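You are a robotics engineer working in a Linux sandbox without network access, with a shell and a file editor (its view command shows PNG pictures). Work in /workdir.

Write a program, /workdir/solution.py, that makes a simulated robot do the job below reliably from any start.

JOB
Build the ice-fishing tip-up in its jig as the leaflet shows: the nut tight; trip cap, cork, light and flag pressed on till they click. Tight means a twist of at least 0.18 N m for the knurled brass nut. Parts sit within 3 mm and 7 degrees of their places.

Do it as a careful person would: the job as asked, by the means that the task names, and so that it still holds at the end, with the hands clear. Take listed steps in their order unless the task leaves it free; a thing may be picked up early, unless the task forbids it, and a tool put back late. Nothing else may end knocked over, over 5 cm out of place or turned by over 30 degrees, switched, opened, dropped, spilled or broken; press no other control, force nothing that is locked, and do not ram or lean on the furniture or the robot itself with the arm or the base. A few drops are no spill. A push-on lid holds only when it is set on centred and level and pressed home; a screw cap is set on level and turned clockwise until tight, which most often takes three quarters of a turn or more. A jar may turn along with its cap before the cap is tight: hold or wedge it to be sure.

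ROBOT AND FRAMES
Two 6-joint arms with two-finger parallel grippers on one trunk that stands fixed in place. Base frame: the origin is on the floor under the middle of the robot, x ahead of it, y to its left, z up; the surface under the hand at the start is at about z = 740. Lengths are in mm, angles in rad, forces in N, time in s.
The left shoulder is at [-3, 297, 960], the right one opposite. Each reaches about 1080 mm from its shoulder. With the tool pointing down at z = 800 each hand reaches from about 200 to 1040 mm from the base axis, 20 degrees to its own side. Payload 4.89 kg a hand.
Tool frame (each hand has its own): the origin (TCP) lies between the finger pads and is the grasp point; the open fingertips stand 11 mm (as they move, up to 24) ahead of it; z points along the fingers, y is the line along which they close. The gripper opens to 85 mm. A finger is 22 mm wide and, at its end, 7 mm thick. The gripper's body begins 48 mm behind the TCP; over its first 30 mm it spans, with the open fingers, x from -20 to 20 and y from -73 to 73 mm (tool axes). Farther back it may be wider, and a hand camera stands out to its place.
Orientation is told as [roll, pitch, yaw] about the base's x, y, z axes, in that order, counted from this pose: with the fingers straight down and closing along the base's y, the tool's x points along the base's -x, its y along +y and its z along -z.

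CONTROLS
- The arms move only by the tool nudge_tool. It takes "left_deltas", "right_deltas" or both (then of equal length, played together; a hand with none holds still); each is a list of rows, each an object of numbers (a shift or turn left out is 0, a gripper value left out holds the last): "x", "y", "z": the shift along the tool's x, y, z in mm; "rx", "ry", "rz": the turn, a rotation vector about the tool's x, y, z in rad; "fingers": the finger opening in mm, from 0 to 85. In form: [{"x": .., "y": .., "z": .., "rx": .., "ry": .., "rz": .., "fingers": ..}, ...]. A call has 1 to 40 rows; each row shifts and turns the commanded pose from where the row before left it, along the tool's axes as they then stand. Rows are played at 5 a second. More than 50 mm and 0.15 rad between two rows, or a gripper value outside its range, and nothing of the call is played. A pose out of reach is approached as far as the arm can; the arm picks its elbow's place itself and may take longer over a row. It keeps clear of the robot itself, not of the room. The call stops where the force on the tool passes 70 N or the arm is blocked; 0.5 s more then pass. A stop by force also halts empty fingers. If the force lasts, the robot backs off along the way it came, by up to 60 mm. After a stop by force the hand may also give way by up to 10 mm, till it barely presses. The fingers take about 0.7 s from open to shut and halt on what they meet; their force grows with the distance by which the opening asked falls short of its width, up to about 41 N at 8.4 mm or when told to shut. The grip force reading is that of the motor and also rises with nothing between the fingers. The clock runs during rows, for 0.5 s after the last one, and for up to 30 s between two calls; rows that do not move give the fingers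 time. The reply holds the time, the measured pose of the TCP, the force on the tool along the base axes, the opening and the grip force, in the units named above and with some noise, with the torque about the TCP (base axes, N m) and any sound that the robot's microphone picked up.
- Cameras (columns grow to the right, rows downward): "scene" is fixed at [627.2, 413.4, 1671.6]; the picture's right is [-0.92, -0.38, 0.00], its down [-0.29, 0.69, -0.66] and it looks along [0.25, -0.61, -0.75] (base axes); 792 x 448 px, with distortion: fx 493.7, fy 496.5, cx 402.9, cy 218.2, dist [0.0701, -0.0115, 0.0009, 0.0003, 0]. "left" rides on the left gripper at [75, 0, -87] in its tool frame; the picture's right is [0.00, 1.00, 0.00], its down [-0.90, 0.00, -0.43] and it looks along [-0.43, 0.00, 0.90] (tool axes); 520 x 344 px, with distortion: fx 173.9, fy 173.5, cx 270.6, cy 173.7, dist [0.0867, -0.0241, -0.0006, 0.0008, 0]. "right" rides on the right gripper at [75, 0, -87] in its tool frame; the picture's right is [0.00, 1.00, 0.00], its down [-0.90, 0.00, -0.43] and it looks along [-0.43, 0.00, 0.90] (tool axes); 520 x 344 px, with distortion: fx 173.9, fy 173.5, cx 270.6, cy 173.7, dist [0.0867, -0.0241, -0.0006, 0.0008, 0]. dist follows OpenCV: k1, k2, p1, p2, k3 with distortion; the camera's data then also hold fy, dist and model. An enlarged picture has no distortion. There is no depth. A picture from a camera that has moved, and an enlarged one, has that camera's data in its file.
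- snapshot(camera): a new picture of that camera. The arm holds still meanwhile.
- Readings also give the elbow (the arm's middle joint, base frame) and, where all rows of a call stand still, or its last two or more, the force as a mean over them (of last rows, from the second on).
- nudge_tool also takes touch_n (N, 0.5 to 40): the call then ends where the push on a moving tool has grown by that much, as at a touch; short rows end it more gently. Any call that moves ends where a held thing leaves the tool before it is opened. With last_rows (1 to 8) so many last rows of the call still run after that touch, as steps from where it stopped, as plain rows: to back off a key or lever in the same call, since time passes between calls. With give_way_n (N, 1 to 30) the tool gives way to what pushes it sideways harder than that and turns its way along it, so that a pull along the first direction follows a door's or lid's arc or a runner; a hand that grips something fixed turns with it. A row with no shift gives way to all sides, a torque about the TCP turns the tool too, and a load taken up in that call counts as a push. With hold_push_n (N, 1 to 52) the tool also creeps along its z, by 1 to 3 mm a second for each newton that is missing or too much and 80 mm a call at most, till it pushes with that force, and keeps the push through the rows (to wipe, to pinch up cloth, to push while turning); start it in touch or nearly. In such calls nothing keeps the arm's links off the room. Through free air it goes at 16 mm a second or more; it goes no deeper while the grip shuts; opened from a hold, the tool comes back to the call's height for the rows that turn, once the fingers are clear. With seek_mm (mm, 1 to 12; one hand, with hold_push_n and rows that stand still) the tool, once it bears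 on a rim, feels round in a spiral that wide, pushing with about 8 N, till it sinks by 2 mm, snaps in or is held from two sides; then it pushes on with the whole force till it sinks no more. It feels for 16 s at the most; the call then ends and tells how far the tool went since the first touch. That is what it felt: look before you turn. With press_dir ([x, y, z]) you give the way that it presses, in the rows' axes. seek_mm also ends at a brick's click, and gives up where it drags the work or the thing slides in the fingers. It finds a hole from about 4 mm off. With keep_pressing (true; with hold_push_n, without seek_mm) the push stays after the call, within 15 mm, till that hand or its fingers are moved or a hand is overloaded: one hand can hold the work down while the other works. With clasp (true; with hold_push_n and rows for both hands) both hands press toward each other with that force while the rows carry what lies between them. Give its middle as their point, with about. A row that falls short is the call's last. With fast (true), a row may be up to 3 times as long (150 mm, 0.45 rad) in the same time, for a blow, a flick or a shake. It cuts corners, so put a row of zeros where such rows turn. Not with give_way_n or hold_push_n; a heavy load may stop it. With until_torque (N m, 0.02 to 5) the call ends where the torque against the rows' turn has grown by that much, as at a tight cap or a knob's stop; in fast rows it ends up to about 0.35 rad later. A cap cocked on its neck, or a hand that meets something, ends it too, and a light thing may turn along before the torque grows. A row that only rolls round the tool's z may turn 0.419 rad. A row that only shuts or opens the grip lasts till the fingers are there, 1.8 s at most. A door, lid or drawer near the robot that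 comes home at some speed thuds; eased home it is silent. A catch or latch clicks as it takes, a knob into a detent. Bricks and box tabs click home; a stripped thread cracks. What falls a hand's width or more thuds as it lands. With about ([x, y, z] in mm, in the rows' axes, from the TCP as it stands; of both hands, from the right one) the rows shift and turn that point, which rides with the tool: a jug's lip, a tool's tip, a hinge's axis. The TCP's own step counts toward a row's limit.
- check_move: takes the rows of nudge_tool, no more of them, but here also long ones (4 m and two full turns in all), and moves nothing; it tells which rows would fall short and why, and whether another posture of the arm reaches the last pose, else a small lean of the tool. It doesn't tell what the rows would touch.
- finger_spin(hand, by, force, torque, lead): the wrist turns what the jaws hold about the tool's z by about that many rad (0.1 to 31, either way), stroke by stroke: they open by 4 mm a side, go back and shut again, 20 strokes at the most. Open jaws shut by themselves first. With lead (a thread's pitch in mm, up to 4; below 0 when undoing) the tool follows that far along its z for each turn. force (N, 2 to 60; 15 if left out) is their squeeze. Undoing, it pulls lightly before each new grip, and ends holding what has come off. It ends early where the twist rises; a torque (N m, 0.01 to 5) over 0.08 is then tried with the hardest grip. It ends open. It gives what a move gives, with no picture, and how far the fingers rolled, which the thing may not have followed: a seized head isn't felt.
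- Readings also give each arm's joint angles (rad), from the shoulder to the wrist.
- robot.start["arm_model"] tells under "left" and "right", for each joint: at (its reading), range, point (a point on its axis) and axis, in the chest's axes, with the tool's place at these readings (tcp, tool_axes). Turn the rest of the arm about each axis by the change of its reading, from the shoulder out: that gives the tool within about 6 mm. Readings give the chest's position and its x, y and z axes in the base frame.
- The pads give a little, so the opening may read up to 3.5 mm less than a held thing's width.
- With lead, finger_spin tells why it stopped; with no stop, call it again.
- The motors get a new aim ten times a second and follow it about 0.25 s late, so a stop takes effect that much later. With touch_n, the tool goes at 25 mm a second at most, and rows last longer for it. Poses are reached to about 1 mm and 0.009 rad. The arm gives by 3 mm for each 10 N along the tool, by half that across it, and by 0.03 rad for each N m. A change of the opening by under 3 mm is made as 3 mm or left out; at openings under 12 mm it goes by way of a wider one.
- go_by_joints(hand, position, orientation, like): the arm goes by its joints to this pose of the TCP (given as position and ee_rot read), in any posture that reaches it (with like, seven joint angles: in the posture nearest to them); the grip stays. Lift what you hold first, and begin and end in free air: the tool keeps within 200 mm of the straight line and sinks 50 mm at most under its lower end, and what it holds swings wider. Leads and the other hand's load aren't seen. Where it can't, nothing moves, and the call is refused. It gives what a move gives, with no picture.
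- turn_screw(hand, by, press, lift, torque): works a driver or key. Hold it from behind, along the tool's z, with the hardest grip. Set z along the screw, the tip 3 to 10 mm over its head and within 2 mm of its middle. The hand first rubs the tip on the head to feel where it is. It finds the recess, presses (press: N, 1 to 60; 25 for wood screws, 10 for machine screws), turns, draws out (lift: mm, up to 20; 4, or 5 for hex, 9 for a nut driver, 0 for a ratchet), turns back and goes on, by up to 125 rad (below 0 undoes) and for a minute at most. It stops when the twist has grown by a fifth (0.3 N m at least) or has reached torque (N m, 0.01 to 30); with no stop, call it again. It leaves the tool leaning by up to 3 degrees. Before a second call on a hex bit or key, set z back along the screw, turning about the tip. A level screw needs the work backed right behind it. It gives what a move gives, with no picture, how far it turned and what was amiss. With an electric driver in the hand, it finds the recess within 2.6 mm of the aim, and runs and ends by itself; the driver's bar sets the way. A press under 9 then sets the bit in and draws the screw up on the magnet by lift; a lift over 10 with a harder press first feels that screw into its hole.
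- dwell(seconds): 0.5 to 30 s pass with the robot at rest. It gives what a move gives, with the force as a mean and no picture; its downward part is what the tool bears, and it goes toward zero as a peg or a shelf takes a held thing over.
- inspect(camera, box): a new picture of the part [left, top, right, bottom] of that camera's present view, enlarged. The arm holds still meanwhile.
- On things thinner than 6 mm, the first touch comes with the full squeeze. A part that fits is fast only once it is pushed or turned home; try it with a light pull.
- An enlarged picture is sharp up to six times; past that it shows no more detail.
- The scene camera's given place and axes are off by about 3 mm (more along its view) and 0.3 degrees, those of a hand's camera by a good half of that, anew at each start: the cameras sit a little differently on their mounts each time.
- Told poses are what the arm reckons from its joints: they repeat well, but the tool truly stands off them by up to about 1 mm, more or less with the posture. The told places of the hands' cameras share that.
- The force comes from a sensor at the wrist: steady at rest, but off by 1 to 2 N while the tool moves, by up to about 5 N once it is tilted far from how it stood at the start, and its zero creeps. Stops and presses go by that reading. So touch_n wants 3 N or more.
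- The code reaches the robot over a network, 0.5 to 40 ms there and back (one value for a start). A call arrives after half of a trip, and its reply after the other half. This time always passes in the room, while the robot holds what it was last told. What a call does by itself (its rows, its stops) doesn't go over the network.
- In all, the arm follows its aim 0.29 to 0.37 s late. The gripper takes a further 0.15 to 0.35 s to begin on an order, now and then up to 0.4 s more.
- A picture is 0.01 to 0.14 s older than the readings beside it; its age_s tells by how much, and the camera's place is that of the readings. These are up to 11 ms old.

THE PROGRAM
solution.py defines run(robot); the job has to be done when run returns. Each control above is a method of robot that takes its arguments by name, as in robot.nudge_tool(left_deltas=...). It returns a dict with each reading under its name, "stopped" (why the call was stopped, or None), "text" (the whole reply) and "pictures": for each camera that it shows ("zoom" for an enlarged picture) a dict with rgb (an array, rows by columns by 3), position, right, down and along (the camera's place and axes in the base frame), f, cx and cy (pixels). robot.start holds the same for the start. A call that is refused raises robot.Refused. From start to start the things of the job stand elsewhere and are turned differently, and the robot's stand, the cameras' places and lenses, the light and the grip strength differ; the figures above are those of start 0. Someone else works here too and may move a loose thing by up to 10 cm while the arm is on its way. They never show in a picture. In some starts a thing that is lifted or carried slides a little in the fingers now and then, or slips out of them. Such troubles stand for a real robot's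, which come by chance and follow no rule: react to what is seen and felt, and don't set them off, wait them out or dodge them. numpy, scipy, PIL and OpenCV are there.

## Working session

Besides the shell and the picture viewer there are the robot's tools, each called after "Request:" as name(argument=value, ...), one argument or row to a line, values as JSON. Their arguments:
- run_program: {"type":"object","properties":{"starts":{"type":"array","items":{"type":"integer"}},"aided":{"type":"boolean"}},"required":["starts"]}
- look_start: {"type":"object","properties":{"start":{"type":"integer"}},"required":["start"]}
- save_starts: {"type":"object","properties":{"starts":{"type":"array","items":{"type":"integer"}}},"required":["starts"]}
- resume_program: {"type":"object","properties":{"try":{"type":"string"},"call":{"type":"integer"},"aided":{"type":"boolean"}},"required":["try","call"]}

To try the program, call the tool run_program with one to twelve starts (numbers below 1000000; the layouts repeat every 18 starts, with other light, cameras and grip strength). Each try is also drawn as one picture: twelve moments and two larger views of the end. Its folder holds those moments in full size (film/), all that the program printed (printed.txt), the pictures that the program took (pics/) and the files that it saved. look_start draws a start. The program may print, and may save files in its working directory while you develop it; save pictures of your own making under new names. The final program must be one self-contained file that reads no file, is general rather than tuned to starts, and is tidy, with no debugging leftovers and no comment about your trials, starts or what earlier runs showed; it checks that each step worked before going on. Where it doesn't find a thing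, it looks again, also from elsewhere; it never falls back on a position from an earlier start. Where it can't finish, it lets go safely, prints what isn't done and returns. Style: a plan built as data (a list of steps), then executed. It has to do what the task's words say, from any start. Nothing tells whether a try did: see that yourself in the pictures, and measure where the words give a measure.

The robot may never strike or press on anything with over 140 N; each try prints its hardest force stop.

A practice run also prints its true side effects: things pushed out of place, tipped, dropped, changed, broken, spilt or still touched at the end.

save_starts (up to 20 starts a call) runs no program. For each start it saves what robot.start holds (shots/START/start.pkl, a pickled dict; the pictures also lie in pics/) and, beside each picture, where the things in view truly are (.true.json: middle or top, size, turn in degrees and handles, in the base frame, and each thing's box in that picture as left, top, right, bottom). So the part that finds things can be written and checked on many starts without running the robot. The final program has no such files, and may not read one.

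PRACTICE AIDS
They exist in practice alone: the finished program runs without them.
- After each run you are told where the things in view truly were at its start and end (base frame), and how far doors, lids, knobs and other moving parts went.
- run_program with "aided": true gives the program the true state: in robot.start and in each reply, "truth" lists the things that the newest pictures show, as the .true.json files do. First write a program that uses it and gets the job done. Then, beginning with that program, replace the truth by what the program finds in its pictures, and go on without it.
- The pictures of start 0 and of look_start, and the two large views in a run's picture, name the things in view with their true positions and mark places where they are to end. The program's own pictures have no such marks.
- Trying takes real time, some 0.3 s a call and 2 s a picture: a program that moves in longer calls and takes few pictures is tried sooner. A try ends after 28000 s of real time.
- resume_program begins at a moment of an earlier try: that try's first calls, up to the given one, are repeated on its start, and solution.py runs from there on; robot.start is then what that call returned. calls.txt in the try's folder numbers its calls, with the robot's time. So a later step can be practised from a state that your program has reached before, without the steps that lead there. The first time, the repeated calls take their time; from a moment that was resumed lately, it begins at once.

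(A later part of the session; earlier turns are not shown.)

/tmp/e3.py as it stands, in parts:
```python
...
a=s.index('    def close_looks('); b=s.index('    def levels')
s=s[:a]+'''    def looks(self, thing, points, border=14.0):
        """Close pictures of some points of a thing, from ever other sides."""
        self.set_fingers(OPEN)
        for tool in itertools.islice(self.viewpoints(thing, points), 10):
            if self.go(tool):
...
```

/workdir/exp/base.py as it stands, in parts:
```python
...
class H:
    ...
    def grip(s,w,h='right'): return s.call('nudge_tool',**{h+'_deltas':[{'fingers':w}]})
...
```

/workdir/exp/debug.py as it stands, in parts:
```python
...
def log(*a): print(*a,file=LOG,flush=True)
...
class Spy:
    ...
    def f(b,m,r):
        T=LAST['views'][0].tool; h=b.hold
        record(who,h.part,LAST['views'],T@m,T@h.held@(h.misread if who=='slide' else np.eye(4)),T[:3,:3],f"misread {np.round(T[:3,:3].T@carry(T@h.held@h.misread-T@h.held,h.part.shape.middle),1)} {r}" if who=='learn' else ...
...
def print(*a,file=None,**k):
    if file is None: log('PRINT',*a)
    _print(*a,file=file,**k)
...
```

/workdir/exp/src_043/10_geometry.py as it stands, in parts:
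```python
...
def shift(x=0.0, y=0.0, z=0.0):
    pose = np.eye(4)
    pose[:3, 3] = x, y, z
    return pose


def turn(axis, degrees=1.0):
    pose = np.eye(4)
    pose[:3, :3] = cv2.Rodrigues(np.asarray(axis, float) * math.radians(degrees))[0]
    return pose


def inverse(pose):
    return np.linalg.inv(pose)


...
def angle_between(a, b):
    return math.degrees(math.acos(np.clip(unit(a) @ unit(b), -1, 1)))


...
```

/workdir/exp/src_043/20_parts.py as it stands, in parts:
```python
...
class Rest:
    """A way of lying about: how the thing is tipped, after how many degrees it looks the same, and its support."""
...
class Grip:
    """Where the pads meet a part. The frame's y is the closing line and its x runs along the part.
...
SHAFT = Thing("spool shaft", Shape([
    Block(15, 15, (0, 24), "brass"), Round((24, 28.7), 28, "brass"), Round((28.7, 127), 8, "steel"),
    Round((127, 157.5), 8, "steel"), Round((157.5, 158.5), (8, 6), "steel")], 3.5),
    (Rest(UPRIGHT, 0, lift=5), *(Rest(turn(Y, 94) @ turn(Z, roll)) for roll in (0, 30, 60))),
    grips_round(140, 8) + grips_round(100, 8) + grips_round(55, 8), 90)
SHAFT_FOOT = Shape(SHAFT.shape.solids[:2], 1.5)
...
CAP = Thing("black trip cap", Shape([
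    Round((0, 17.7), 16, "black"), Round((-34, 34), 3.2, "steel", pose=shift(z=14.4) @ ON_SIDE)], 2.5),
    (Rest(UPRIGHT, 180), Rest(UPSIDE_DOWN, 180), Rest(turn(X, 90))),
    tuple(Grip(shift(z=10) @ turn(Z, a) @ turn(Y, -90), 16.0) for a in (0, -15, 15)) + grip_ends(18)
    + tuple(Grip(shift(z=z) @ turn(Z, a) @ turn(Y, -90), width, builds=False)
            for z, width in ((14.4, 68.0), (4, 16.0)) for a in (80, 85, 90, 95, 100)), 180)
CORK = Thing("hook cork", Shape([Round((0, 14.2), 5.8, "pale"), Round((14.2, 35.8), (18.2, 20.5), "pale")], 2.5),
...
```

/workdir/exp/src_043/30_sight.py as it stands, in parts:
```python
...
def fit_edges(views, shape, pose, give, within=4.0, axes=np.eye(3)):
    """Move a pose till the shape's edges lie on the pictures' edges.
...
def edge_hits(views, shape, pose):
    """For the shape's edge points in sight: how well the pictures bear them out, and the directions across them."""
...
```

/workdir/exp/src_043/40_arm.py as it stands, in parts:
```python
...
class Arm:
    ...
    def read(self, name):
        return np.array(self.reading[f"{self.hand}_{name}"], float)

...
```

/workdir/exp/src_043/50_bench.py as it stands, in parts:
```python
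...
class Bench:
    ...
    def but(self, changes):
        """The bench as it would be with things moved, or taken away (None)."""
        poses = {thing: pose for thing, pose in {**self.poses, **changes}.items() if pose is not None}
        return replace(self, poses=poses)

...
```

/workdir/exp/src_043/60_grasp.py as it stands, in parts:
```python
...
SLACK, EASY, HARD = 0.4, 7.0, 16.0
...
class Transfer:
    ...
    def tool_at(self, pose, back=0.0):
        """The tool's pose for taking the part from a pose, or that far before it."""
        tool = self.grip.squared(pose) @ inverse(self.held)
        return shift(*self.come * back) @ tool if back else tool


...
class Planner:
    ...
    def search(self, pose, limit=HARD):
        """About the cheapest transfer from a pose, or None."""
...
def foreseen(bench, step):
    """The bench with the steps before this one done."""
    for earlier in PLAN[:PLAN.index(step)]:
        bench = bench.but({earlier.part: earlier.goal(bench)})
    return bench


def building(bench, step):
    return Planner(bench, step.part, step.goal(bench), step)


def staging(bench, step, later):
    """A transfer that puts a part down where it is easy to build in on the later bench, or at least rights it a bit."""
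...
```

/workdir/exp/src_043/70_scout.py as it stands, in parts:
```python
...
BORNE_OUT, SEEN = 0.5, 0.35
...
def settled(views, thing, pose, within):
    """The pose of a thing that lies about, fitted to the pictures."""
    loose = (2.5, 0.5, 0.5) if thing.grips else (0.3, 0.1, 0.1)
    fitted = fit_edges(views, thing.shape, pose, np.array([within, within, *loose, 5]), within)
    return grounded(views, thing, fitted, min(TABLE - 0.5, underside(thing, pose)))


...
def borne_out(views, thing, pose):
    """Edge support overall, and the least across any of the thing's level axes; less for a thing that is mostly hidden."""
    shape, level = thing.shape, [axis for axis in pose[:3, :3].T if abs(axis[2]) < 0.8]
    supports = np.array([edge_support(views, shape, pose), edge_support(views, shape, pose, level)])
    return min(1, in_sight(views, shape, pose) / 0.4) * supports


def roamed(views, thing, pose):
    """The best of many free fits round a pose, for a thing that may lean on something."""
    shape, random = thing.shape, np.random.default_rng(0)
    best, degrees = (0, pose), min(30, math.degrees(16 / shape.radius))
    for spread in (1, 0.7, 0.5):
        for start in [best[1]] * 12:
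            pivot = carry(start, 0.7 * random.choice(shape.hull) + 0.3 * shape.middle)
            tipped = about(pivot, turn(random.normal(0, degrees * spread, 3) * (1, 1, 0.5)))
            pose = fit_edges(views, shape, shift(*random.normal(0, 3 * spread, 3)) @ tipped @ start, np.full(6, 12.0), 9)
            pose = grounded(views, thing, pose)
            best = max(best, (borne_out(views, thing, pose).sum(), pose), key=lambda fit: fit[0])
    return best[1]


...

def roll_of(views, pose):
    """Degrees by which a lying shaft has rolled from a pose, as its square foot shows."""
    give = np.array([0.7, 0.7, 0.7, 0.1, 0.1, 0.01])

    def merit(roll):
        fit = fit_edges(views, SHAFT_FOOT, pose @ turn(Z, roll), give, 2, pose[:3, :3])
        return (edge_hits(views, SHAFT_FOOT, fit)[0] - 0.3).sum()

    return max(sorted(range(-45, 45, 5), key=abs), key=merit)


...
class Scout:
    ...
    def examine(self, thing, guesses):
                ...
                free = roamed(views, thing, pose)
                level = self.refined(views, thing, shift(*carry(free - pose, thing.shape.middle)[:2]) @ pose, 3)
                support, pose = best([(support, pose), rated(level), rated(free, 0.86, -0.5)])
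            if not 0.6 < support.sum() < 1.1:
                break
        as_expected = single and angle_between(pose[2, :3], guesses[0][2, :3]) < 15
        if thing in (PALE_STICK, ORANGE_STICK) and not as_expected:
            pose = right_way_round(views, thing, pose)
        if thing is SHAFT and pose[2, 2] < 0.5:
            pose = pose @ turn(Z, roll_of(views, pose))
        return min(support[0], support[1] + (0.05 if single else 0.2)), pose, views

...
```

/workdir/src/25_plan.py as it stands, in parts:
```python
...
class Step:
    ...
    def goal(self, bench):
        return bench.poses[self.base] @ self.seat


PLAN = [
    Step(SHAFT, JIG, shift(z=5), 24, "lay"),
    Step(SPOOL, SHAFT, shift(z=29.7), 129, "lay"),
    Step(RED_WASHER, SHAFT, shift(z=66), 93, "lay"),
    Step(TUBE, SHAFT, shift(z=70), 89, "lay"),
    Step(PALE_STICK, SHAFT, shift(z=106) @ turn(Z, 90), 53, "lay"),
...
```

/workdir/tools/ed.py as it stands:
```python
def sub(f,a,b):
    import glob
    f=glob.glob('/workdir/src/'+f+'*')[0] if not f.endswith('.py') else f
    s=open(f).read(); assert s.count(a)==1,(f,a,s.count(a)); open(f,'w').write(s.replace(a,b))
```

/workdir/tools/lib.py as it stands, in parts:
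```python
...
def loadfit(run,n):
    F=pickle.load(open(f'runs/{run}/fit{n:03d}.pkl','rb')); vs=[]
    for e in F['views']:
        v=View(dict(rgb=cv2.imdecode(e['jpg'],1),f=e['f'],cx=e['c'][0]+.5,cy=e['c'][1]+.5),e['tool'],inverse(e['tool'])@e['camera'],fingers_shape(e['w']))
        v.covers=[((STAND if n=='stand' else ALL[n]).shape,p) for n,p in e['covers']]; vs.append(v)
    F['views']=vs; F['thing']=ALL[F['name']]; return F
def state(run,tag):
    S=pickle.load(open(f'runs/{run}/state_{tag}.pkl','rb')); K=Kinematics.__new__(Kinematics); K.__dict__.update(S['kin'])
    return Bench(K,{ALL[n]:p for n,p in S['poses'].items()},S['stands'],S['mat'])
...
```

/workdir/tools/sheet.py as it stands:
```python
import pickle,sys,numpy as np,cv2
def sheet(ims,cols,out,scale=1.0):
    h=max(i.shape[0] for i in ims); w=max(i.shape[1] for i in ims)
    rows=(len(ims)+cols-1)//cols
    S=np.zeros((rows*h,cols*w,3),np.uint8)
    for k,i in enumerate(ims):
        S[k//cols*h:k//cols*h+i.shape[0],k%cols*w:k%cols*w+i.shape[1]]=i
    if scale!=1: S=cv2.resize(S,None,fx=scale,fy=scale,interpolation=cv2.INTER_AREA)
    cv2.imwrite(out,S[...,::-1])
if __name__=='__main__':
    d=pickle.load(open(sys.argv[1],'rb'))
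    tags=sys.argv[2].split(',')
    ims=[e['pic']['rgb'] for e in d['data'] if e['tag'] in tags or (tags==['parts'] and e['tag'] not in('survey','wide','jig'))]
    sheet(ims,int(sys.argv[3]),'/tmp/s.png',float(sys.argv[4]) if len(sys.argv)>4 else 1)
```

```bash
cd /workdir; cat src/30_sight.py; cat tools/res.sh; cat exp/resume.py 2>/dev/null; cat tools/lg.sh
```

```text
# ---------------------------------------------------------------------------
# Sight: match the shapes to pictures, first by colour and then by edges.
# ---------------------------------------------------------------------------

# Colours from lit to shaded: log lightness, log red / green and log green / blue, less those of the mat.
SWATCHES = {
    "mat": [(0.15, 0.02, -0.02), (-0.6, -0.05, 0.06)],
    "black": [(-0.25, 0.21, -0.17), (-1.1, 0.2, -0.1), (-2.2, 0.15, 0.15), (-1.5, 0.55, 0.1)],
    "brass": [(0.38, 0.31, 0.05), (-0.1, 0.42, 0.5), (-0.7, 0.53, 1.4)],
    "green": [(0.1, -0.25, 0.3), (-0.1, -0.6, 0.42), (-0.5, -1.0, 0.65), (-1.3, -0.5, 0.8)],
    "orange": [(0.3, 0.55, 0.03), (0.0, 0.85, 0.05), (-0.5, 0.88, 0.65), (-0.8, 0.93, 1.4)],
    "pale": [(0.48, 0.3, 0.0), (0.2, 0.37, 0.06), (-0.3, 0.4, 0.22)],
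    "paper": [(0.65, 0.23, -0.13), (0.15, 0.29, -0.06), (-0.5, 0.33, 0.03), (-1.2, 0.42, 0.2)],
    "red": [(0.08, 0.8, -0.13), (-0.25, 1.25, -0.06), (-0.85, 1.65, 0.22)],
    "steel": [(0.55, 0.2, -0.17), (0.0, 0.22, -0.15), (-0.4, 0.42, 0.15)],
    "umber": [(0.1, 0.42, 0.02), (-0.8, 0.58, 0.34), (-1.3, 0.68, 0.65)],
    "white": [(0.65, 0.23, -0.13), (0.15, 0.25, -0.08), (-0.3, 0.27, -0.03)],
    "wood": [(0.25, 0.57, 0.03), (-0.2, 0.72, 0.29), (-0.6, 0.82, 0.65), (-1.0, 0.9, 1.3)],
}
SWATCH_SPREAD = np.array([0.3, 0.13, 0.13], np.float32)
COLOURS = list(SWATCHES)


def bilinear(image, uv):
    return cv2.remap(image, uv.astype(np.float32), None, cv2.INTER_LINEAR, borderMode=cv2.BORDER_REPLICATE)


@lru_cache(maxsize=None)
def likeness_table():
    """How much each tint of a 64-step cube is like each colour, from 0 to 1."""
    cube = np.stack(np.meshgrid(*[np.arange(64, dtype=np.float32)] * 3, indexing="ij"), axis=-1).reshape(-1, 3)
    tints = (cube * (0.06, 0.05, 0.05) + (-2.5, -1.3, -0.9)) / SWATCH_SPREAD
    slack = 1 + 0.8 * np.clip(-0.5 - tints[:, 0] * SWATCH_SPREAD[0], 0, 1.5)
    table = []
    for colour, swatches in SWATCHES.items():
        nodes = np.array(swatches) / SWATCH_SPREAD
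        squares = [((tints - a - np.outer(np.clip((tints - a) @ (b - a) / ((b - a) @ (b - a)), 0, 1), b - a)) ** 2).sum(axis=1)
                   for a, b in zip(nodes, nodes[1:])]
        table.append(1 / (1 + (np.minimum.reduce(squares) / (1 if colour == "mat" else slack ** 2)) ** 2))
    table = np.array(table, np.float32)
    table[1:] *= 1 - table[0]
    return table


class View:
    """One undistorted picture from the hand; covers are (shape, pose) pairs that may stand in front."""

    def __init__(self, picture, tool, mount, fingers):
        self.rgb, self.focal = picture["rgb"], picture["f"]
        self.centre = np.array([picture["cx"], picture["cy"]]) - 0.5
        self.size = np.array(self.rgb.shape[1::-1])
        self.tool, self.camera = tool, tool @ mount
        self.fingers, self.covers = (fingers, tool), []

    @property
    def eye(self):
        return self.camera[:3, 3]

    def local(self, points):
        return (points - self.eye) @ self.camera[:3, :3]

    def project(self, points):
        local = self.local(points)
        return local[..., :2] / np.maximum(local[..., 2:], 1.0) * self.focal + self.centre

    def inside(self, uv, border=1):
        return ((uv >= border) & (uv <= self.size - 1 - border)).all(axis=-1)

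    def sees(self, points, border=1):
        seen = self.inside(self.project(points), border)
        for shape, pose in [self.fingers] + self.covers:
            back = inverse(pose)
            seen[seen] = ~shape.hides(carry(back, points[seen]), carry(back, self.eye))
        return seen

    @cached_property
    def smooth(self):
        """A picture in which equal contrasts count alike in light and shade."""
        return cv2.GaussianBlur(np.log(self.rgb.astype(np.float32) + 40), (0, 0), 1.0)

    @cached_property
    def tints(self):
        """Each pixel's place in the likeness table; the mat serves as the grey card."""
        red, green, blue = cv2.split(np.log(cv2.GaussianBlur(self.rgb, (0, 0), 0.7).astype(np.float32) + 12))
        tint = np.dstack([(red + green + blue) / 3, red - green, green - blue])
        greenish = tint[((tint > (4.0, -0.4, 0.05)) & (tint < (5.4, -0.08, 0.4))).all(axis=2)]
        mat = (4.93, -0.19, 0.18)
        if len(greenish) > 0.04 * red.size:
            mat = np.percentile(greenish[::7, 0], 70), *np.median(greenish[::7, 1:], axis=0)
        cell = np.clip(np.rint((tint - mat - (-2.5, -1.3, -0.9)) / (0.06, 0.05, 0.05)), 0, 63).astype(np.int32)
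        return cell @ np.array([4096, 64, 1], np.int32)

    def likeness(self, colour):
        return likeness_table()[COLOURS.index(colour)][self.tints]

    def accounted_for(self):
        """Pixels that show the fingers or a known thing."""
        masks = {}
        for shape, pose in [self.fingers] + self.covers:
            for solid in shape.solids:
                corners = carry(pose @ solid.pose, solid.hull())
                if (self.local(corners)[:, 2] > 10).any():
                    outline = cv2.convexHull(np.clip(self.project(corners), -2e4, 2e4).astype(np.int32))
                    colour = None if solid is STAND_SHEET else solid.colour
                    mask = masks.setdefault(colour, np.zeros(self.rgb.shape[:2], np.uint8))
                    cv2.fillConvexPoly(mask, outline, 1)
        return np.logical_or.reduce([(cv2.dilate(mask, np.ones((5, 5))) > 0) & (colour is None or self.likeness(colour) > 0.2)
                                     for colour, mask in masks.items()])

    def evidence(self, colours):
        """For each colour and pixel, from -1 (something else) to 1 (that colour), with a rim of zeros."""
        known = self.accounted_for()
        maps = np.array([np.where(known, 0, 2 * self.likeness(colour) - 1) for colour in colours], np.float32)
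        return np.pad(maps, ((0, 0), (1, 1), (1, 1)))


class Template:
    """Coloured points on the skin of a thing in a given pose, for trying at many places."""

    DIRECTIONS = np.array([Z] + [carry(turn(Z, a) @ turn(Y, slant), Z) for slant in (20, 42, 66) for a in range(0, 360, 30)])

    def __init__(self, shape, pose, count=300):
        points, normals, _ = shape.skin
        paint = np.full(len(points), "", "U8")
        for solid, local in zip(shape.solids, shape.local):
            paint[solid.distance(carry(local, points)) < 0.2] = solid.colour or ""
        shown = np.array([np.clip(normals @ d - 0.15, 0, 0.7) * ~shape.hides(points + 0.3 * normals, 1e4 * d)
                          for d in self.DIRECTIONS @ pose[:3, :3]], np.float32)
        keep = np.random.default_rng(0).permutation(np.flatnonzero((paint != "") & (shown.mean(axis=0) > 0.03)))
        self.colours, which, sizes = np.unique(paint[keep], return_inverse=True, return_counts=True)
        rank = np.cumsum(np.eye(len(sizes))[which], axis=0)[np.arange(len(which)), which]
        order = np.argsort(rank / np.sqrt(sizes[which]))[:count]
        self.points, self.shown, self.which = carry(pose, points[keep[order]]), shown[:, keep[order]], which[order]
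        self.middle = carry(pose, shape.middle)
        tops = np.flatnonzero((self.shown[0] > 0.5) & (self.which == np.argmax(sizes)))
        crowding = (np.linalg.norm(self.points[tops, None] - self.points[tops], axis=2) < 3 * shape.step).sum(axis=1)
        self.anchor = tops[np.argmax(crowding)]

    def score(self, sights, places, count=None):
        """Summed evidence, and the weight of the points that tell anything, for places (x, y, yaw in rad)."""
        points, which = self.points[:count].T.astype(np.float32), self.which[:count]
        feet = np.column_stack([places[:, :2], np.full(len(places), TABLE)])
        turns = Rotation.from_rotvec(np.outer(places[:, 2], Z)).as_matrix().reshape(-1, 3, 3)
        total, weight = np.zeros((2, len(places)))
        for view, evidence in sights:
            slack = view.focal * np.linalg.norm(points, axis=0).max() / np.maximum(view.local(feet)[:, 2:], 50)
            near = np.flatnonzero(view.inside(view.project(feet), -slack))
            for some in np.array_split(near, 1 + len(near) * len(which) // 200_000):
                axes = (view.camera[:3, :3].T @ turns[some]).astype(np.float32)
                local = axes @ points + view.local(feet[some]).astype(np.float32)[:, :, None]
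                towards = np.einsum("mi,mij->mj", view.eye - feet[some] - self.middle, turns[some])
                shown = self.shown[np.argmax(towards @ self.DIRECTIONS.T, axis=1), :count] / len(which)
                depth = np.maximum(local[:, 2], 1) / view.focal
                u, v = (np.clip(local[:, i] / depth + view.centre[i] + 1.5, 0, view.size[i] + 1).astype(int) for i in (0, 1))
                values = evidence[which, v, u]
                total[some] += (shown * values).sum(axis=1)
                weight[some] += (shown * (values != 0)).sum(axis=1)
        return total, weight


def colour_matches(views, thing, rest, area, count=4):
    """Distinct poses in an area (a convex outline) at which the thing's colours fit best."""
    template, step = Template(thing.shape, thing.laid(rest)), thing.shape.step
    sights = [(view, view.evidence(template.colours)) for view in views]
    anchor = template.points[template.anchor]
    seeds = grid_in(area, step, TABLE + anchor[2])
    lit = np.zeros(len(seeds), bool)
    for view, evidence in sights:
        u, v = np.clip(view.project(seeds) + 1.5, 0, view.size + 1).astype(int).T
        lit |= evidence[template.which[template.anchor], v, u] > 0
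    yaws = np.radians(spaced(0, rest.period, min(15, math.degrees(step / thing.shape.radius))))
    if not lit.any():
        return []
    places = np.vstack([np.column_stack([seeds[lit, :2] - carry(turn(Z, math.degrees(yaw)), anchor)[:2], np.full(lit.sum(), yaw)])
                        for yaw in yaws])
    for points, kept in ((20, 12000), (70, 3000), (None, 3000)):
        total, weight = template.score(sights, places, points)
        places = places[np.argsort(-total / np.sqrt(weight + 0.2))[:kept]]
    matches = []
    while len(places) and len(matches) < count:
        x, y, yaw = places[0]
        matches.append(shift(x, y, TABLE) @ turn(Z, math.degrees(yaw)) @ thing.laid(rest))
        turned = np.abs(np.sin((places[:, 2] - yaw) * 180 / max(rest.period, 1))) > 0.2
        places = places[turned | (np.hypot(places[:, 0] - x, places[:, 1] - y) > max(12, 0.2 * thing.shape.radius))]
    return matches


def colour_support(views, shape, pose):
    """From -1 to 1: how well the pictures show the shape's colours at that pose; little in sight counts little."""
    foot = shift(*carry(pose, shape.middle)[:2], TABLE)
    template = Template(shape, inverse(foot) @ pose)
    total, weight = template.score([(v, v.evidence(template.colours)) for v in views], np.array([[*foot[:2, 3], 0]]))
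    return float(total[0] / (weight[0] + 0.06))


def mat_outline(views, centre, radius):
    """Convex outline of the work mat, as far as it lies within a radius."""
    cells = np.stack(np.meshgrid(*[np.arange(c - radius, c + radius, 8.0) for c in centre[:2]], [TABLE]), axis=-1)[:, :, 0]
    votes = np.zeros(cells.shape[:2], np.float32)
    for view in views:
        uv = view.project(cells)
        votes += view.inside(uv) * (bilinear(view.likeness("mat"), uv) > 0.7)
    green = (votes > 0) & (np.linalg.norm(cells[..., :2] - centre[:2], axis=2) < radius)
    _, labels = cv2.connectedComponents(cv2.morphologyEx(green.astype(np.uint8), cv2.MORPH_OPEN, np.ones((5, 5))))
    largest = labels == 1 + np.argmax(np.bincount(labels.ravel(), minlength=2)[1:])
    return outline_of(cells[largest]) if largest.any() else None


def edge_matches(view, shape, pose, reach):
    """For the shape's edges: points, picture normals, distances (mm) to the picture's edges, strengths."""
    points, tangents = shape.edges(carry(inverse(pose), view.eye))
    points, tangents = carry(pose, points), tangents @ pose[:3, :3].T
    seen = view.sees(points, 3)
    points, tangents = points[seen], tangents[seen]
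    if len(points) < 5:
        return None
    uv = view.project(points)
    along = unit(view.project(points + 0.1 * tangents) - uv)
    normals = along[:, ::-1] * (1, -1)
    scale = view.local(points)[:, 2] / view.focal
    span = max(2.0, reach / np.median(scale))
    pitch = max(0.5, span / 24)
    offsets = np.arange(-round(span / pitch) - 2, round(span / pitch) + 3) * pitch
    lines = uv[:, None] + offsets[:, None] * normals[:, None]
    profile = sum(bilinear(view.smooth, lines + k * along[:, None]) for k in (-1.5, 0, 1.5)) / 3
    slope = np.linalg.norm(profile[:, 2:] - profile[:, :-2], axis=2) / min(2 * pitch, 3)
    left, middle, right = slope[:, :-2], slope[:, 1:-1], slope[:, 2:]
    offsets = offsets[2:-2]
    merit = np.where((middle >= left) & (middle > right), np.sqrt(middle), 0) * np.exp(-(offsets / span) ** 2)
    at = np.arange(len(points)), merit.argmax(axis=1)
    bend = np.minimum(left[at] - 2 * middle[at] + right[at], -1e-9)
    found = offsets[at[1]] + pitch * np.clip((left[at] - right[at]) / (2 * bend), -0.5, 0.5)
    strength = np.where(merit[at] > 0, np.clip((middle[at] - 0.012) / 0.06, 0, 1), 0)
    return points, normals, found * scale, strength, span * np.median(scale)


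def edge_gradients(view, points, normals):
    """Direction (base frame) in which moving each point moves it along its picture normal."""
    local = view.local(points)
    return np.column_stack([normals, -(normals * local[:, :2]).sum(axis=1) / local[:, 2]]) @ view.camera[:3, :3].T


def twisted(pose, point, twist):
    return shift(*twist[:3]) @ about(point, turn(np.degrees(twist[3:6]))) @ pose


def robust_step(rows, gaps, trust, reach, stiffness, moved):
    """Least squares that lets go of stray matches and keeps near the first guess."""
    step = np.zeros(len(moved))
    for tolerance in (1.0, 0.6, 0.4, 0.3):
        weight = trust / (1 + ((gaps - rows @ step) / (tolerance * reach)) ** 2) ** 2
        step = np.linalg.solve(rows.T @ (rows * weight[:, None]) + stiffness, rows.T @ (gaps * weight) - stiffness @ moved)
    return step


def fit_edges(views, shape, pose, give, within=4.0, axes=np.eye(3)):
    """Move a pose till the shape's edges lie on the pictures' edges.

    give tells how far it may plausibly be off along (mm) and about (degrees) the three axes.
    """
    both = np.kron(np.eye(2), axes)
    stiffness = both @ np.diag(1 / np.r_[give[:3], np.radians(give[3:])] ** 2) @ both.T
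    moved = np.zeros(6)
    for reach in np.geomspace(within, 0.6, 2 + round(2.8 * math.log(within / 0.6))):
        middle = carry(pose, shape.middle)
        matches = [(v, m) for v in views if (m := edge_matches(v, shape, pose, reach))]
        if not matches:
            break
        rows, gaps, trust, spans = [], [], [], []
        for view, (points, normals, gap, strength, span) in matches:
            gradient = edge_gradients(view, points, normals)
            rows.append(np.hstack([gradient, np.cross(points - middle, gradient)]))
            gaps.append(gap)
            trust.append(strength / (0.5 + 0.5 * span) ** 2)
            spans.append(np.full(len(gap), span))
        rows, gaps, trust, spans = (np.concatenate(a) for a in (rows, gaps, trust, spans))
        step = robust_step(rows, gaps, trust, spans, stiffness, moved)
        moved += step
        pose = twisted(pose, middle, step)
    return pose


def edge_hits(views, shape, pose):
    """For the shape's edge points in sight: how well the pictures bear them out, and the directions across them."""
    hits, across = [np.empty(0)], [np.empty((0, 3))]
    for view in views:
        if match := edge_matches(view, shape, pose, 1.0):
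            points, normals, gap, strength, span = match
            hits.append(strength * (np.abs(gap) < 0.5 * span))
            across.append(unit(edge_gradients(view, points, normals)))
    return np.concatenate(hits), np.vstack(across)


def edge_support(views, shape, pose, ways=()):
    """Share of the shape's edges that the pictures bear out; with ways, the least share among edges across each."""
    hits, across = edge_hits(views, shape, pose)
    weights = [np.ones(len(hits))] + [(across @ way) ** 4 for way in ways]
    return float(min((hits @ weight + 0.5) / (weight.sum() + 1) for weight in weights)) if len(hits) else 0.0


def edge_lengths(view, shape, pose, shifts=np.zeros((1, 3)), within=1.1):
    """With the pose moved by each shift: the picture length of its edges in sight, and of those near a contrast."""
    points, tangents = shape.edges(carry(inverse(pose), view.eye))
    stride = 1 + len(points) // 200
    points, tangents = carry(pose, points[::stride]), stride * tangents[::stride] @ pose[:3, :3].T
    along = view.project(points + tangents) - view.project(points)
    across = within * unit(along)[:, ::-1] * (1, -1) * view.focal / view.local(points)[:, 2:]
    moved = shifts[:, None] + points
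    lengths = view.sees(moved.reshape(-1, 3)).reshape(len(shifts), -1) * np.linalg.norm(along, axis=1)
    if not lengths.any():
        return np.zeros((2, len(shifts)))
    sides = [bilinear(view.smooth, view.project(moved) + side * across) for side in (-1, 1)]
    met = np.clip((np.linalg.norm(sides[0] - sides[1], axis=2) - 0.05) / 0.15, 0, 1)
    return np.array([lengths.sum(axis=1), (lengths * met).sum(axis=1)])


def seen_shift(view, shape, pose, other):
    """How far (mm) the shape's edges move in the picture between two poses."""
    points = shape.edges(carry(inverse(pose), view.eye))[0]
    before, after = carry(pose, points), carry(other, points)
    moves = (view.project(after) - view.project(before)) * view.local(before)[:, 2:] / view.focal
    return math.sqrt((moves ** 2).sum(axis=1) @ view.sees(before) / max(1, view.sees(before).sum()))


def fit_mount(views, shape, pose, mount):
    """Fit a standing thing's pose together with the camera's place on the tool; views need several wrist turns."""
    stiffness = np.diag(1 / np.r_[10, 10, 0.3, np.radians([0.05, 0.05, 3]), 2, 2, 2, np.radians([0.25] * 3)] ** 2)
    moved = np.zeros(12)
    for reach in (5, 4, 3, 3, 2, 2, 1.5, 1.5, 1, 1, 0.7, 0.7):
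        middle = carry(pose, shape.middle)
        rows, gaps, trust = [], [], []
        for view in views:
            view.camera = view.tool @ mount
            if match := edge_matches(view, shape, pose, reach):
                points, normals, gap, strength, _ = match
                gradient = edge_gradients(view, points, normals)
                own = -gradient @ view.camera[:3, :3]
                rows.append(np.hstack([gradient, np.cross(points - middle, gradient), own, np.cross(view.local(points), own)]))
                gaps.append(gap)
                trust.append(strength)
        rows, gaps, trust = (np.concatenate(a) for a in (rows, gaps, trust))
        step = robust_step(rows, gaps, trust, reach, stiffness, moved)
        moved += step
        pose, mount = twisted(pose, middle, step), mount @ shift(*step[6:9]) @ turn(np.degrees(step[9:]))
    return pose, mount
#!/bin/bash
# res.sh TRY FIRST LAST "x,y"|None : build a program that resumes from a saved state
cd /workdir; echo "FROM,FIRST,UPTO,AT='$1',$2,$3,($4)" > /tmp/res.py; bash tools/build.sh exp/debug.py exp/resume.py /tmp/res.py
def run(robot):
    robot=Spy(robot); S=pickle.load(open(f'/workdir/runs/{FROM}/state_build{FIRST}.pkl','rb'))
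    K=Kinematics.__new__(Kinematics); K.__dict__.update(S['kin'])
    b=Builder.__new__(Builder); arm=b.arm=Arm.__new__(Arm)
    arm.robot,arm.hand,arm.reading,arm.lens,arm.mount,arm.heard=robot,HAND,robot.start,S['lens'],S['mount'],''
    arm.aim=arm.pose
    b.bench=Bench(K,{NAMES[n]:p for n,p in S['poses'].items()},S['stands'],S['mat'])
    if AT is not None: p=PLAN[FIRST].part; b.note(p,shift(*AT,TABLE)@p.laid(p.rests[-1]))
    try:
        for st in PLAN[FIRST:UPTO+1]: b.persist(b.build,st)
    except Trouble as e: print('gave up',e)
    b.withdraw()
#!/bin/bash
grep -vE "^  [0-9]+  n[0-9]+( f[1-9][0-9]*)?  t=[0-9]+ p=\[[^]]*\] F=\[[^]]*\] w=[0-9.]+ *$" /workdir/runs/$1/log.txt | sed -E "s/'touch_n'/T/; s/  +/ /g" | cut -c1-${2:-300}
```

```bash
cd /workdir; cat tools/ed.py; python3 - <<'E'
exec(open('tools/ed.py').read())
sub('20','''    + tuple(Grip(shift(z=z) @ turn(Z, a) @ turn(Y, -90), width, builds=False)
            for z, width in ((14.4, 68.0), (4, 16.0)) for a in (80, 85, 90, 95, 100)), 180)''',
'''    + tuple(Grip(shift(z=4) @ turn(Z, a) @ turn(Y, -90), 16.0, builds=False) for a in (80, 85, 90, 95, 100))
    + tuple(Grip(shift(x, 0, 14.4) @ turn(X, a), 3.2, builds=False) for x in (-23, 23) for a in range(0, 180, 10)), 180)''')
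sub('70','''def roll_of(views, pose):
    """Degrees by which a lying shaft has rolled from a pose, as its square foot shows."""
    give = np.array([0.7, 0.7, 0.7, 0.1, 0.1, 0.01])

    def merit(roll):
        fit = fit_edges(views, SHAFT_FOOT, pose @ turn(Z, roll), give, 2, pose[:3, :3])
        return (edge_hits(views, SHAFT_FOOT, fit)[0] - 0.3).sum()

    return max(sorted(range(-45, 45, 5), key=abs), key=merit)
''','''def rolled(views, shape, pose):
    """The pose of a round part on its side, rolled as its square foot or its bar shows."""
    give = np.array([0.7, 0.7, 0.7, 0.1, 0.1, 0.01])

    def merit(pose):
        return (edge_hits(views, shape, fit_edges(views, shape, pose, give, 2, pose[:3, :3]))[0] - 0.3).sum()

    return max((pose @ turn(Z, roll) for roll in sorted(range(-45, 45, 5), key=abs)), key=merit)
''')
sub('70','''        if thing is SHAFT and pose[2, 2] < 0.5:
            pose = pose @ turn(Z, roll_of(views, pose))''','''        if thing in (SHAFT, CAP) and abs(pose[2, 2]) < 0.5:
            pose = rolled(views, SHAFT_FOOT if thing is SHAFT else thing.shape, pose)''')
E
cat > /tmp/t1.py <<'E'
exec(open('/workdir/tools/lib.py').read())
import re
for run in ['043_start500','043_start509','043_start506','033_start10']:
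    for l in open(f'runs/{run}/log.txt'):
        m=re.match(r'FIT (\d+) confirm cap',l)
        if m and re.search(r'up \[ ?-?[01]?\.\d* +-?[01]\.\d* +-?0\.[0-3]? ?\]',l):
            F=loadfit(run,int(m.group(1))); vs,p=F['views'],F['out']
            s0=borne_out(vs,CAP,p)
            if s0[0]<0.45: continue
            q=rolled(vs,CAP.shape,p); r=settled(vs,CAP,q,2.5)
            print(run,m.group(1),s0,'roll %.0f -> %.0f -> %.1f'%tuple(math.degrees(math.asin(a[2,0])) for a in (p,q,r)),borne_out(vs,CAP,q),borne_out(vs,CAP,r),np.round(r[:3,3],1))
E
python3 /tmp/t1.py
```

```text
def sub(f,a,b):
    import glob
    f=glob.glob('/workdir/src/'+f+'*')[0] if not f.endswith('.py') else f
    s=open(f).read(); assert s.count(a)==1,(f,a,s.count(a)); open(f,'w').write(s.replace(a,b))
043_start500 74 [0.74 0.74] roll 0 -> 5 -> 5.0 [0.8  0.78] [0.81 0.8 ] [ 768.5 -533.8  748. ]
043_start500 78 [0.69 0.68] roll 0 -> 0 -> 0.2 [0.69 0.68] [0.68 0.66] [ 776.7 -528.6  748.1]
043_start500 82 [0.75 0.75] roll -0 -> -15 -> -15.0 [0.78 0.76] [0.76 0.75] [ 763.5 -531.3  747.7]
043_start500 85 [0.94 0.94] roll -9 -> -9 -> -9.2 [0.94 0.94] [0.94 0.94] [ 754.6 -531.2  747.5]
043_start500 88 [0.88 0.86] roll -9 -> -9 -> -9.1 [0.88 0.86] [0.89 0.86] [ 745.3 -530.2  747.7]
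043_start500 92 [0.74 0.72] roll -0 -> -10 -> -10.2 [0.8  0.77] [0.81 0.77] [ 735.7 -534.8  747.5]
043_start500 96 [0.85 0.81] roll -0 -> -0 -> -0.1 [0.85 0.81] [0.85 0.81] [ 726.1 -542.2  747.6]
043_start500 100 [0.66 0.66] roll -0 -> -10 -> -10.1 [0.87 0.85] [0.88 0.85] [ 720.7 -549.6  747.6]
043_start500 104 [0.71 0.67] roll -0 -> -0 -> -0.1 [0.71 0.67] [0.71 0.68] [ 718.5 -560.   747.6]
043_start509 52 [0.79 0.79] roll -0 -> -0 -> -0.1 [0.79 0.79] [0.79 0.79] [ 704.3 -600.1  748.8]
043_start509 56 [0.74 0.73] roll 0 -> 10 -> 10.2 [0.77 0.76] [0.8 0.8] [ 708.9 -593.9  749.1]
043_start509 60 [0.69 0.69] roll 0 -> 10 -> 10.1 [0.78 0.73] [0.85 0.83] [ 716.1 -587.   748.1]
043_start509 64 [0.86 0.81] roll 9 -> 9 -> 9.0 [0.86 0.81] [0.85 0.8 ] [ 724.  -579.5  748.8]
043_start509 68 [0.72 0.7 ] roll 0 -> 5 -> 5.1 [0.71 0.67] [0.77 0.69] [ 733.7 -576.3  748.2]
043_start509 72 [0.8  0.79] roll 0 -> 0 -> 0.1 [0.8  0.79] [0.79 0.79] [ 732.8 -582.2  748.6]
043_start509 76 [0.71 0.68] roll 0 -> 5 -> 5.1 [0.81 0.79] [0.83 0.82] [ 738.9 -589.   747.9]
043_start509 78 [0.65 0.64] roll -0 -> 5 -> 5.0 [0.76 0.72] [0.73 0.67] [ 730.  -567.4  748.5]
043_start509 82 [0.8  0.78] roll -0 -> -0 -> -0.0 [0.8  0.78] [0.78 0.77] [ 718.4 -573.9  748.7]
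043_start509 86 [0.72 0.72] roll 0 -> 10 -> 10.0 [0.85 0.83] [0.87 0.85] [ 730.4 -562.3  748.7]
043_start506 63 [0.76 0.75] roll -0 -> -5 -> -5.2 [0.81 0.81] [0.78 0.76] [1017.6 -289.2  747.5]
043_start506 65 [0.63 0.51] roll -0 -> -10 -> -10.1 [0.66 0.48] [0.68 0.53] [1017.4 -289.9  747.5]
043_start506 68 [0.66 0.65] roll -0 -> -15 -> -15.0 [0.66 0.61] [0.74 0.73] [1016.6 -297.   748.1]
043_start506 70 [0.62 0.58] roll -0 -> -15 -> -15.1 [0.61 0.55] [0.74 0.72] [1016.7 -296.6  747.8]
043_start506 72 [0.75 0.69] roll -0 -> -5 -> -5.1 [0.77 0.7 ] [0.76 0.76] [1016.6 -297.1  747.9]
043_start506 74 [0.67 0.66] roll -0 -> -15 -> -15.1 [0.66 0.63] [0.75 0.73] [1016.  -297.1  748.3]
043_start506 76 [0.74 0.74] roll -0 -> -5 -> -5.2 [0.8 0.8] [0.77 0.77] [1016.1 -297.6  748.6]
043_start506 78 [0.63 0.6 ] roll -0 -> -20 -> -20.2 [0.63 0.61] [0.67 0.67] [1016.2 -296.9  748.4]
043_start506 80 [0.73 0.73] roll -0 -> -5 -> -5.2 [0.75 0.75] [0.71 0.68] [1016.3 -297.4  748.5]
043_start506 82 [0.7  0.67] roll -0 -> -5 -> -5.3 [0.73 0.73] [0.71 0.71] [1016.3 -297.5  748.3]
043_start506 84 [0.73 0.73] roll -0 -> -5 -> -5.2 [0.79 0.79] [0.75 0.74] [1016.5 -297.3  748.4]
043_start506 86 [0.75 0.75] roll -0 -> -5 -> -5.3 [0.78 0.74] [0.73 0.73] [1016.8 -297.2  747.6]
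033_start10 54 [0.89 0.89] roll 0 -> 0 -> 0.1 [0.89 0.89] [0.89 0.89] [ 738.7 -348.4  748. ]
```

```bash
cd /workdir; cat > /tmp/t1.py <<'E'
exec(open('/workdir/tools/lib.py').read())
import re
roll=lambda a: math.degrees(math.asin(a[2,0]))
for run in ['043_start500','043_start509','043_start506','033_start10']:
    for l in open(f'runs/{run}/log.txt'):
        m=re.match(r'FIT (\d+) confirm cap',l)
        if m and re.search(r'up \[ ?-?[01]?\.\d* +-?[01]\.\d* +-?0\.[0-3]? ?\]',l):
            F=loadfit(run,int(m.group(1))); vs,p=F['views'],F['out']
            s0=borne_out(vs,CAP,p)
            if s0[0]<0.45: continue
            t=time.time(); q=roamed(vs,CAP,p); t=time.time()-t
            r=max((settled(vs,CAP,p@turn(Z,a),4) for a in (0,-11,11,-22,22)),key=lambda p:borne_out(vs,CAP,p).sum())
            print(run,m.group(1),s0,'roam %.0f pitch %.0f'%(roll(q),math.degrees(math.asin(q[2,2]))),borne_out(vs,CAP,q),'%.1fs'%t,'| multi %.0f'%roll(r),borne_out(vs,CAP,r),np.round(r[:3,3]-q[:3,3],1))
E
python3 /tmp/t1.py
```

```text
043_start500 74 [0.74 0.74] roam 11 pitch -3 [0.91 0.91] 2.2s | multi 11 [0.89 0.89] [ 0.1 -0.1 -1. ]
043_start500 78 [0.69 0.68] roam 9 pitch -2 [0.85 0.81] 2.3s | multi 11 [0.72 0.67] [0.1 0.  0.1]
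043_start500 82 [0.75 0.75] roam -10 pitch -1 [0.93 0.93] 2.2s | multi -11 [0.93 0.93] [ 0.  -0.1 -0.3]
043_start500 85 [0.94 0.94] roam -9 pitch -2 [0.94 0.93] 2.2s | multi -9 [0.94 0.94] [ 0.  -0.  -0.6]
043_start500 88 [0.88 0.86] roam -9 pitch -3 [0.89 0.88] 2.2s | multi -9 [0.88 0.86] [ 0.   0.  -0.7]
043_start500 92 [0.74 0.72] roam -9 pitch -3 [0.85 0.82] 2.2s | multi -11 [0.82 0.8 ] [ 0.   0.  -0.8]
043_start500 96 [0.85 0.81] roam -9 pitch -1 [0.9 0.9] 2.2s | multi -11 [0.88 0.88] [ 0.1  0.  -0.2]
043_start500 100 [0.66 0.66] roam -9 pitch -3 [0.9  0.88] 2.2s | multi -11 [0.85 0.83] [ 0.   0.  -0.7]
043_start500 104 [0.71 0.67] roam -7 pitch -2 [0.87 0.86] 2.2s | multi -11 [0.82 0.81] [ 0.   0.1 -0.2]
043_start509 52 [0.79 0.79] roam -9 pitch -1 [0.88 0.88] 2.1s | multi -11 [0.89 0.89] [ 0.   0.  -0.3]
043_start509 56 [0.74 0.73] roam 8 pitch -1 [0.87 0.86] 2.1s | multi 11 [0.82 0.8 ] [-0.1  0.   0.4]
043_start509 60 [0.69 0.69] roam 10 pitch -4 [0.92 0.9 ] 2.1s | multi 11 [0.85 0.83] [-0.1  0.  -0.6]
043_start509 64 [0.86 0.81] roam 9 pitch -4 [0.86 0.81] 2.1s | multi 9 [0.85 0.8 ] [ 0.  -0.  -0.1]
043_start509 68 [0.72 0.7 ] roam 9 pitch -3 [0.88 0.83] 2.3s | multi 11 [0.85 0.82] [-0.1 -0.1 -0.5]
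043_start509 72 [0.8  0.79] roam 9 pitch -1 [0.92 0.92] 2.2s | multi 11 [0.92 0.9 ] [-0.  -0.  -0.1]
043_start509 76 [0.71 0.68] roam 9 pitch -1 [0.87 0.85] 2.3s | multi 11 [0.8  0.78] [-0.  -0.1 -0.5]
043_start509 78 [0.65 0.64] roam 10 pitch -5 [0.91 0.9 ] 2.4s | multi 11 [0.81 0.77] [-0.2 -0.1 -0.9]
043_start509 82 [0.8  0.78] roam -9 pitch -2 [0.92 0.92] 2.5s | multi -11 [0.91 0.91] [ 0.1 -0.  -0.3]
043_start509 86 [0.72 0.72] roam 10 pitch -6 [0.91 0.89] 2.4s | multi 11 [0.85 0.84] [-0.1 -0.1 -1. ]
043_start506 63 [0.76 0.75] roam -7 pitch -2 [0.8  0.79] 3.4s | multi -11 [0.81 0.81] [ 0.1 -0.5 -0. ]
043_start506 65 [0.63 0.51] roam -8 pitch -1 [0.67 0.43] 3.7s | multi -22 [0.64 0.5 ] [-0.  -0.2 -0.4]
043_start506 68 [0.66 0.65] roam -7 pitch -3 [0.77 0.77] 4.1s | multi -11 [0.7  0.69] [-0.3  0.  -0.3]
043_start506 70 [0.62 0.58] roam -11 pitch -1 [0.77 0.75] 3.8s | multi -11 [0.76 0.74] [ 0.   0.  -0.2]
043_start506 72 [0.75 0.69] roam -9 pitch -3 [0.77 0.75] 3.9s | multi -11 [0.77 0.74] [ 0.7  0.4 -0.8]
043_start506 74 [0.67 0.66] roam -9 pitch -4 [0.76 0.76] 3.8s | multi -11 [0.71 0.68] [-0.   0.2 -0.4]
043_start506 76 [0.74 0.74] roam -9 pitch -1 [0.75 0.73] 4.1s | multi -0 [0.75 0.75] [-0.1 -0.4  0.1]
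043_start506 78 [0.63 0.6 ] roam -9 pitch -3 [0.73 0.72] 4.0s | multi 11 [0.66 0.66] [ 0.2  0.1 -0.4]
043_start506 80 [0.73 0.73] roam -10 pitch -2 [0.75 0.74] 3.9s | multi -0 [0.73 0.73] [-0.1 -0.4 -0. ]
043_start506 82 [0.7  0.67] roam -5 pitch -3 [0.74 0.7 ] 3.9s | multi -11 [0.73 0.72] [ 0.8  0.3 -0.6]
043_start506 84 [0.73 0.73] roam -10 pitch -3 [0.81 0.8 ] 3.5s | multi -11 [0.81 0.78] [-0.1 -0.4 -0. ]
043_start506 86 [0.75 0.75] roam -10 pitch -1 [0.73 0.73] 3.6s | multi -0 [0.76 0.73] [-0.2 -0.3 -0.2]
033_start10 54 [0.89 0.89] roam 1 pitch -1 [0.91 0.9 ] 2.4s | multi 0 [0.9 0.9] [ 0.   0.1 -0.2]
```

```bash
cd /workdir; cp exp/src_043/70_scout.py src/70_scout.py; python3 - <<'E'
exec(open('tools/ed.py').read())
sub('70','''        if thing is SHAFT and pose[2, 2] < 0.5:
''','''        if thing is CAP and abs(pose[2, 2]) < 0.5 and support[0] > SEEN:
            pose = roamed(views, thing, pose)
        if thing is SHAFT and pose[2, 2] < 0.5:
''')
sub('70','''    """The best of many free fits round a pose, for a thing that may lean on something."""''','''    """The best of many free fits round a pose, for a thing that may lean on something or have rolled."""''')
E
cat > /tmp/t2.py <<'E'
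exec(open('/workdir/tools/lib.py').read())
step=PLAN[8]
def desc(B,tr):
    if not tr: return None
    t=tr.tool_at(B.poses[CAP]); u=tr.goal@inverse(tr.held); f=B.poses[CAP]@tr.grip.frame
    return f"cost {tr.cost:.1f} w{tr.grip.width:.0f} tilt {angle_between(t[:3,2],-Z):.0f}/{angle_between(u[:3,2],-Z):.0f} askew {90-angle_between(t[:3,1],Z):.0f}/{90-angle_between(u[:3,1],Z):.0f} slide {tr.slide} goal {np.round(tr.goal[:3,3],1)} up {np.round(tr.goal[2,:3],1)} gripz {f[2,3]:.0f} open {tr.opening}"
for run,n in [('043_start500',74),('043_start500',82),('043_start509',52),('043_start509',60),('043_start506',63),('043_start506',86),('033_start10',54),('043_start500',72)]:
    F=loadfit(run,n); B=state(run,'build8'); p=roamed(F['views'],CAP,F['out']) if n!=72 else F['out']; B=B.but({CAP:p})
    t=time.time(); print(run,n,desc(B,staging(B,step,B)),'%.0fs'%(time.time()-t))
for run in ['041_start418','041_start421','041_start439','036_start7','033_start1']:
    B=state(run,'build8'); t=time.time(); print(run,desc(B,building(B,step).search(B.poses[CAP],EASY)),desc(B,staging(B,step,B)),'%.0fs'%(time.time()-t))
for run in ['041_start422','041_start440','036_start3']:
    B=state(run,'clear8'); t=time.time(); print(run,desc(B,staging(B,step,foreseen(B,step))),'%.0fs'%(time.time()-t))
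E
python3 /tmp/t2.py
```

```text
043_start500 74 None 2s
043_start500 82 cost 1.1 w18 tilt 8/2 askew -1/0 slide 0.0 goal [ 767.  -534.4  748. ] up [-0.  1.  0.] gripz 748 open 34 2s
043_start509 52 cost 14.4 w3 tilt 31/60 askew -31/60 slide 4.0 goal [ 706.4 -595.   740. ] up [-0. -0.  1.] gripz 752 open 19.2 1s
043_start509 60 None 1s
043_start506 63 None 1s
043_start506 86 None 2s
033_start10 54 cost 1.0 w18 tilt 8/8 askew 1/-0 slide 0.0 goal [ 752.6 -347.8  748. ] up [-0.  1.  0.] gripz 748 open 34 1s
043_start500 72 cost 9.4 w16 tilt 53/38 askew 0/0 slide 4.0 goal [ 767.  -534.4  748. ] up [-0.  1.  0.] gripz 753 open 32.0 1s
041_start418 None cost 0.9 w3 tilt 0/0 askew 0/0 slide 0.0 goal [ 683.  -514.1  740. ] up [0. 0. 1.] gripz 754 open 19.2 5s
041_start421 None cost 3.5 w3 tilt 0/0 askew 0/0 slide 0.0 goal [ 774.1 -325.   740. ] up [-0. -0.  1.] gripz 755 open 19.2 7s
041_start439 None cost 3.8 w3 tilt 13/12 askew -10/-10 slide 0.0 goal [ 778.3 -339.8  740. ] up [-0. -0.  1.] gripz 755 open 12.2 9s
036_start7 None cost 3.5 w3 tilt 10/10 askew 10/10 slide 0.0 goal [ 774.  -321.8  740. ] up [ 0. -0.  1.] gripz 755 open 19.2 8s
033_start1 None cost 1.3 w3 tilt 15/15 askew -0/0 slide 0.0 goal [ 698.3 -518.3  740. ] up [ 0. -0.  1.] gripz 757 open 19.2 7s
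041_start422 cost 0.7 w16 tilt 15/15 askew 0/0 slide 0.0 goal [ 788.3 -345.4  740. ] up [-0.  0.  1.] gripz 751 open 32.0 1s
041_start440 cost 0.7 w16 tilt 15/15 askew 0/0 slide 0.0 goal [ 782.2 -340.6  740. ] up [-0. -0.  1.] gripz 751 open 32.0 1s
036_start3 cost 0.5 w16 tilt 0/0 askew 0/0 slide 0.0 goal [ 758.3 -310.9  740. ] up [-0.  0.  1.] gripz 752 open 32.0 1s
```

```bash
cd /workdir; python3 - <<'E'
exec(open('tools/ed.py').read())
sub('20','''    + tuple(Grip(shift(z=4) @ turn(Z, a) @ turn(Y, -90), 16.0, builds=False) for a in (80, 85, 90, 95, 100))
    + tuple(Grip(shift(x, 0, 14.4) @ turn(X, a), 3.2, builds=False) for x in (-23, 23) for a in range(0, 180, 10)), 180)''',
'''    + tuple(Grip(shift(z=z) @ turn(Z, 90 + a) @ turn(Y, -90), width, builds=False)
            for z, width, angles in ((14.4, 68.0, [0]), (4, 16.0, range(-10, 11, 5))) for a in angles)
    + tuple(Grip(shift(x, 0, 14.4) @ turn(X, a), 3.2, builds=False) for x in (-23, 23) for a in range(0, 180, 10)),
    180, leanings=(Rest(turn(X, 20)),))''')
E
python3 /tmp/t2.py
```

```text
043_start500 74 cost 5.6 w3 tilt 23/51 askew 23/-50 slide 0.0 goal [ 745.6 -534.3  742.7] up [0.  0.3 0.9] gripz 752 open 19.2 3s
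043_start500 82 cost 5.4 w3 tilt 22/50 askew -21/50 slide 0.0 goal [ 744.3 -550.1  742.7] up [0.  0.3 0.9] gripz 752 open 19.2 3s
043_start509 52 cost 14.4 w3 tilt 31/60 askew -31/60 slide 4.0 goal [ 706.4 -595.   740. ] up [-0. -0.  1.] gripz 752 open 19.2 1s
043_start509 60 cost 5.9 w3 tilt 24/51 askew 24/-50 slide 0.0 goal [ 708.5 -582.1  742.7] up [-0.   0.3  0.9] gripz 752 open 19.2 3s
043_start506 63 cost 10.7 w3 tilt 25/61 askew 11/-60 slide 2.0 goal [ 773.8 -626.7  742.7] up [-0.   0.3  0.9] gripz 751 open 19.2 3s
043_start506 86 cost 10.2 w3 tilt 32/62 askew 11/-60 slide 4.0 goal [ 773.8 -626.7  742.7] up [0.  0.3 0.9] gripz 752 open 19.2 3s
033_start10 54 cost 7.6 w68 tilt 53/39 askew 1/0 slide 0.0 goal [ 744.1 -345.5  740. ] up [0. 0. 1.] gripz 748 open 84.0 1s
043_start500 72 cost 9.4 w16 tilt 53/38 askew 0/0 slide 4.0 goal [ 767.  -534.4  748. ] up [-0.  1.  0.] gripz 753 open 32.0 1s
041_start418 None cost 0.9 w3 tilt 0/0 askew 0/0 slide 0.0 goal [ 683.  -514.1  740. ] up [0. 0. 1.] gripz 754 open 19.2 5s
041_start421 None cost 3.1 w68 tilt 15/15 askew -0/0 slide 0.0 goal [ 774.1 -325.   740. ] up [ 0. -0.  1.] gripz 755 open 84.0 7s
041_start439 None cost 3.2 w68 tilt 15/15 askew -0/0 slide 0.0 goal [ 778.3 -339.8  740. ] up [0. 0. 1.] gripz 755 open 84.0 7s
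036_start7 None cost 3.2 w68 tilt 15/15 askew 0/0 slide 0.0 goal [ 774.  -321.8  740. ] up [-0.  0.  1.] gripz 755 open 84.0 7s
033_start1 None cost 1.3 w3 tilt 15/15 askew -0/0 slide 0.0 goal [ 698.3 -518.3  740. ] up [ 0. -0.  1.] gripz 757 open 19.2 6s
041_start422 cost 0.7 w16 tilt 15/15 askew 0/0 slide 0.0 goal [ 788.3 -345.4  740. ] up [-0.  0.  1.] gripz 751 open 32.0 1s
041_start440 cost 0.7 w16 tilt 15/15 askew 0/0 slide 0.0 goal [ 782.2 -340.6  740. ] up [-0. -0.  1.] gripz 751 open 32.0 1s
036_start3 cost 0.5 w16 tilt 0/0 askew 0/0 slide 0.0 goal [ 758.3 -310.9  740. ] up [-0.  0.  1.] gripz 752 open 32.0 1s
```

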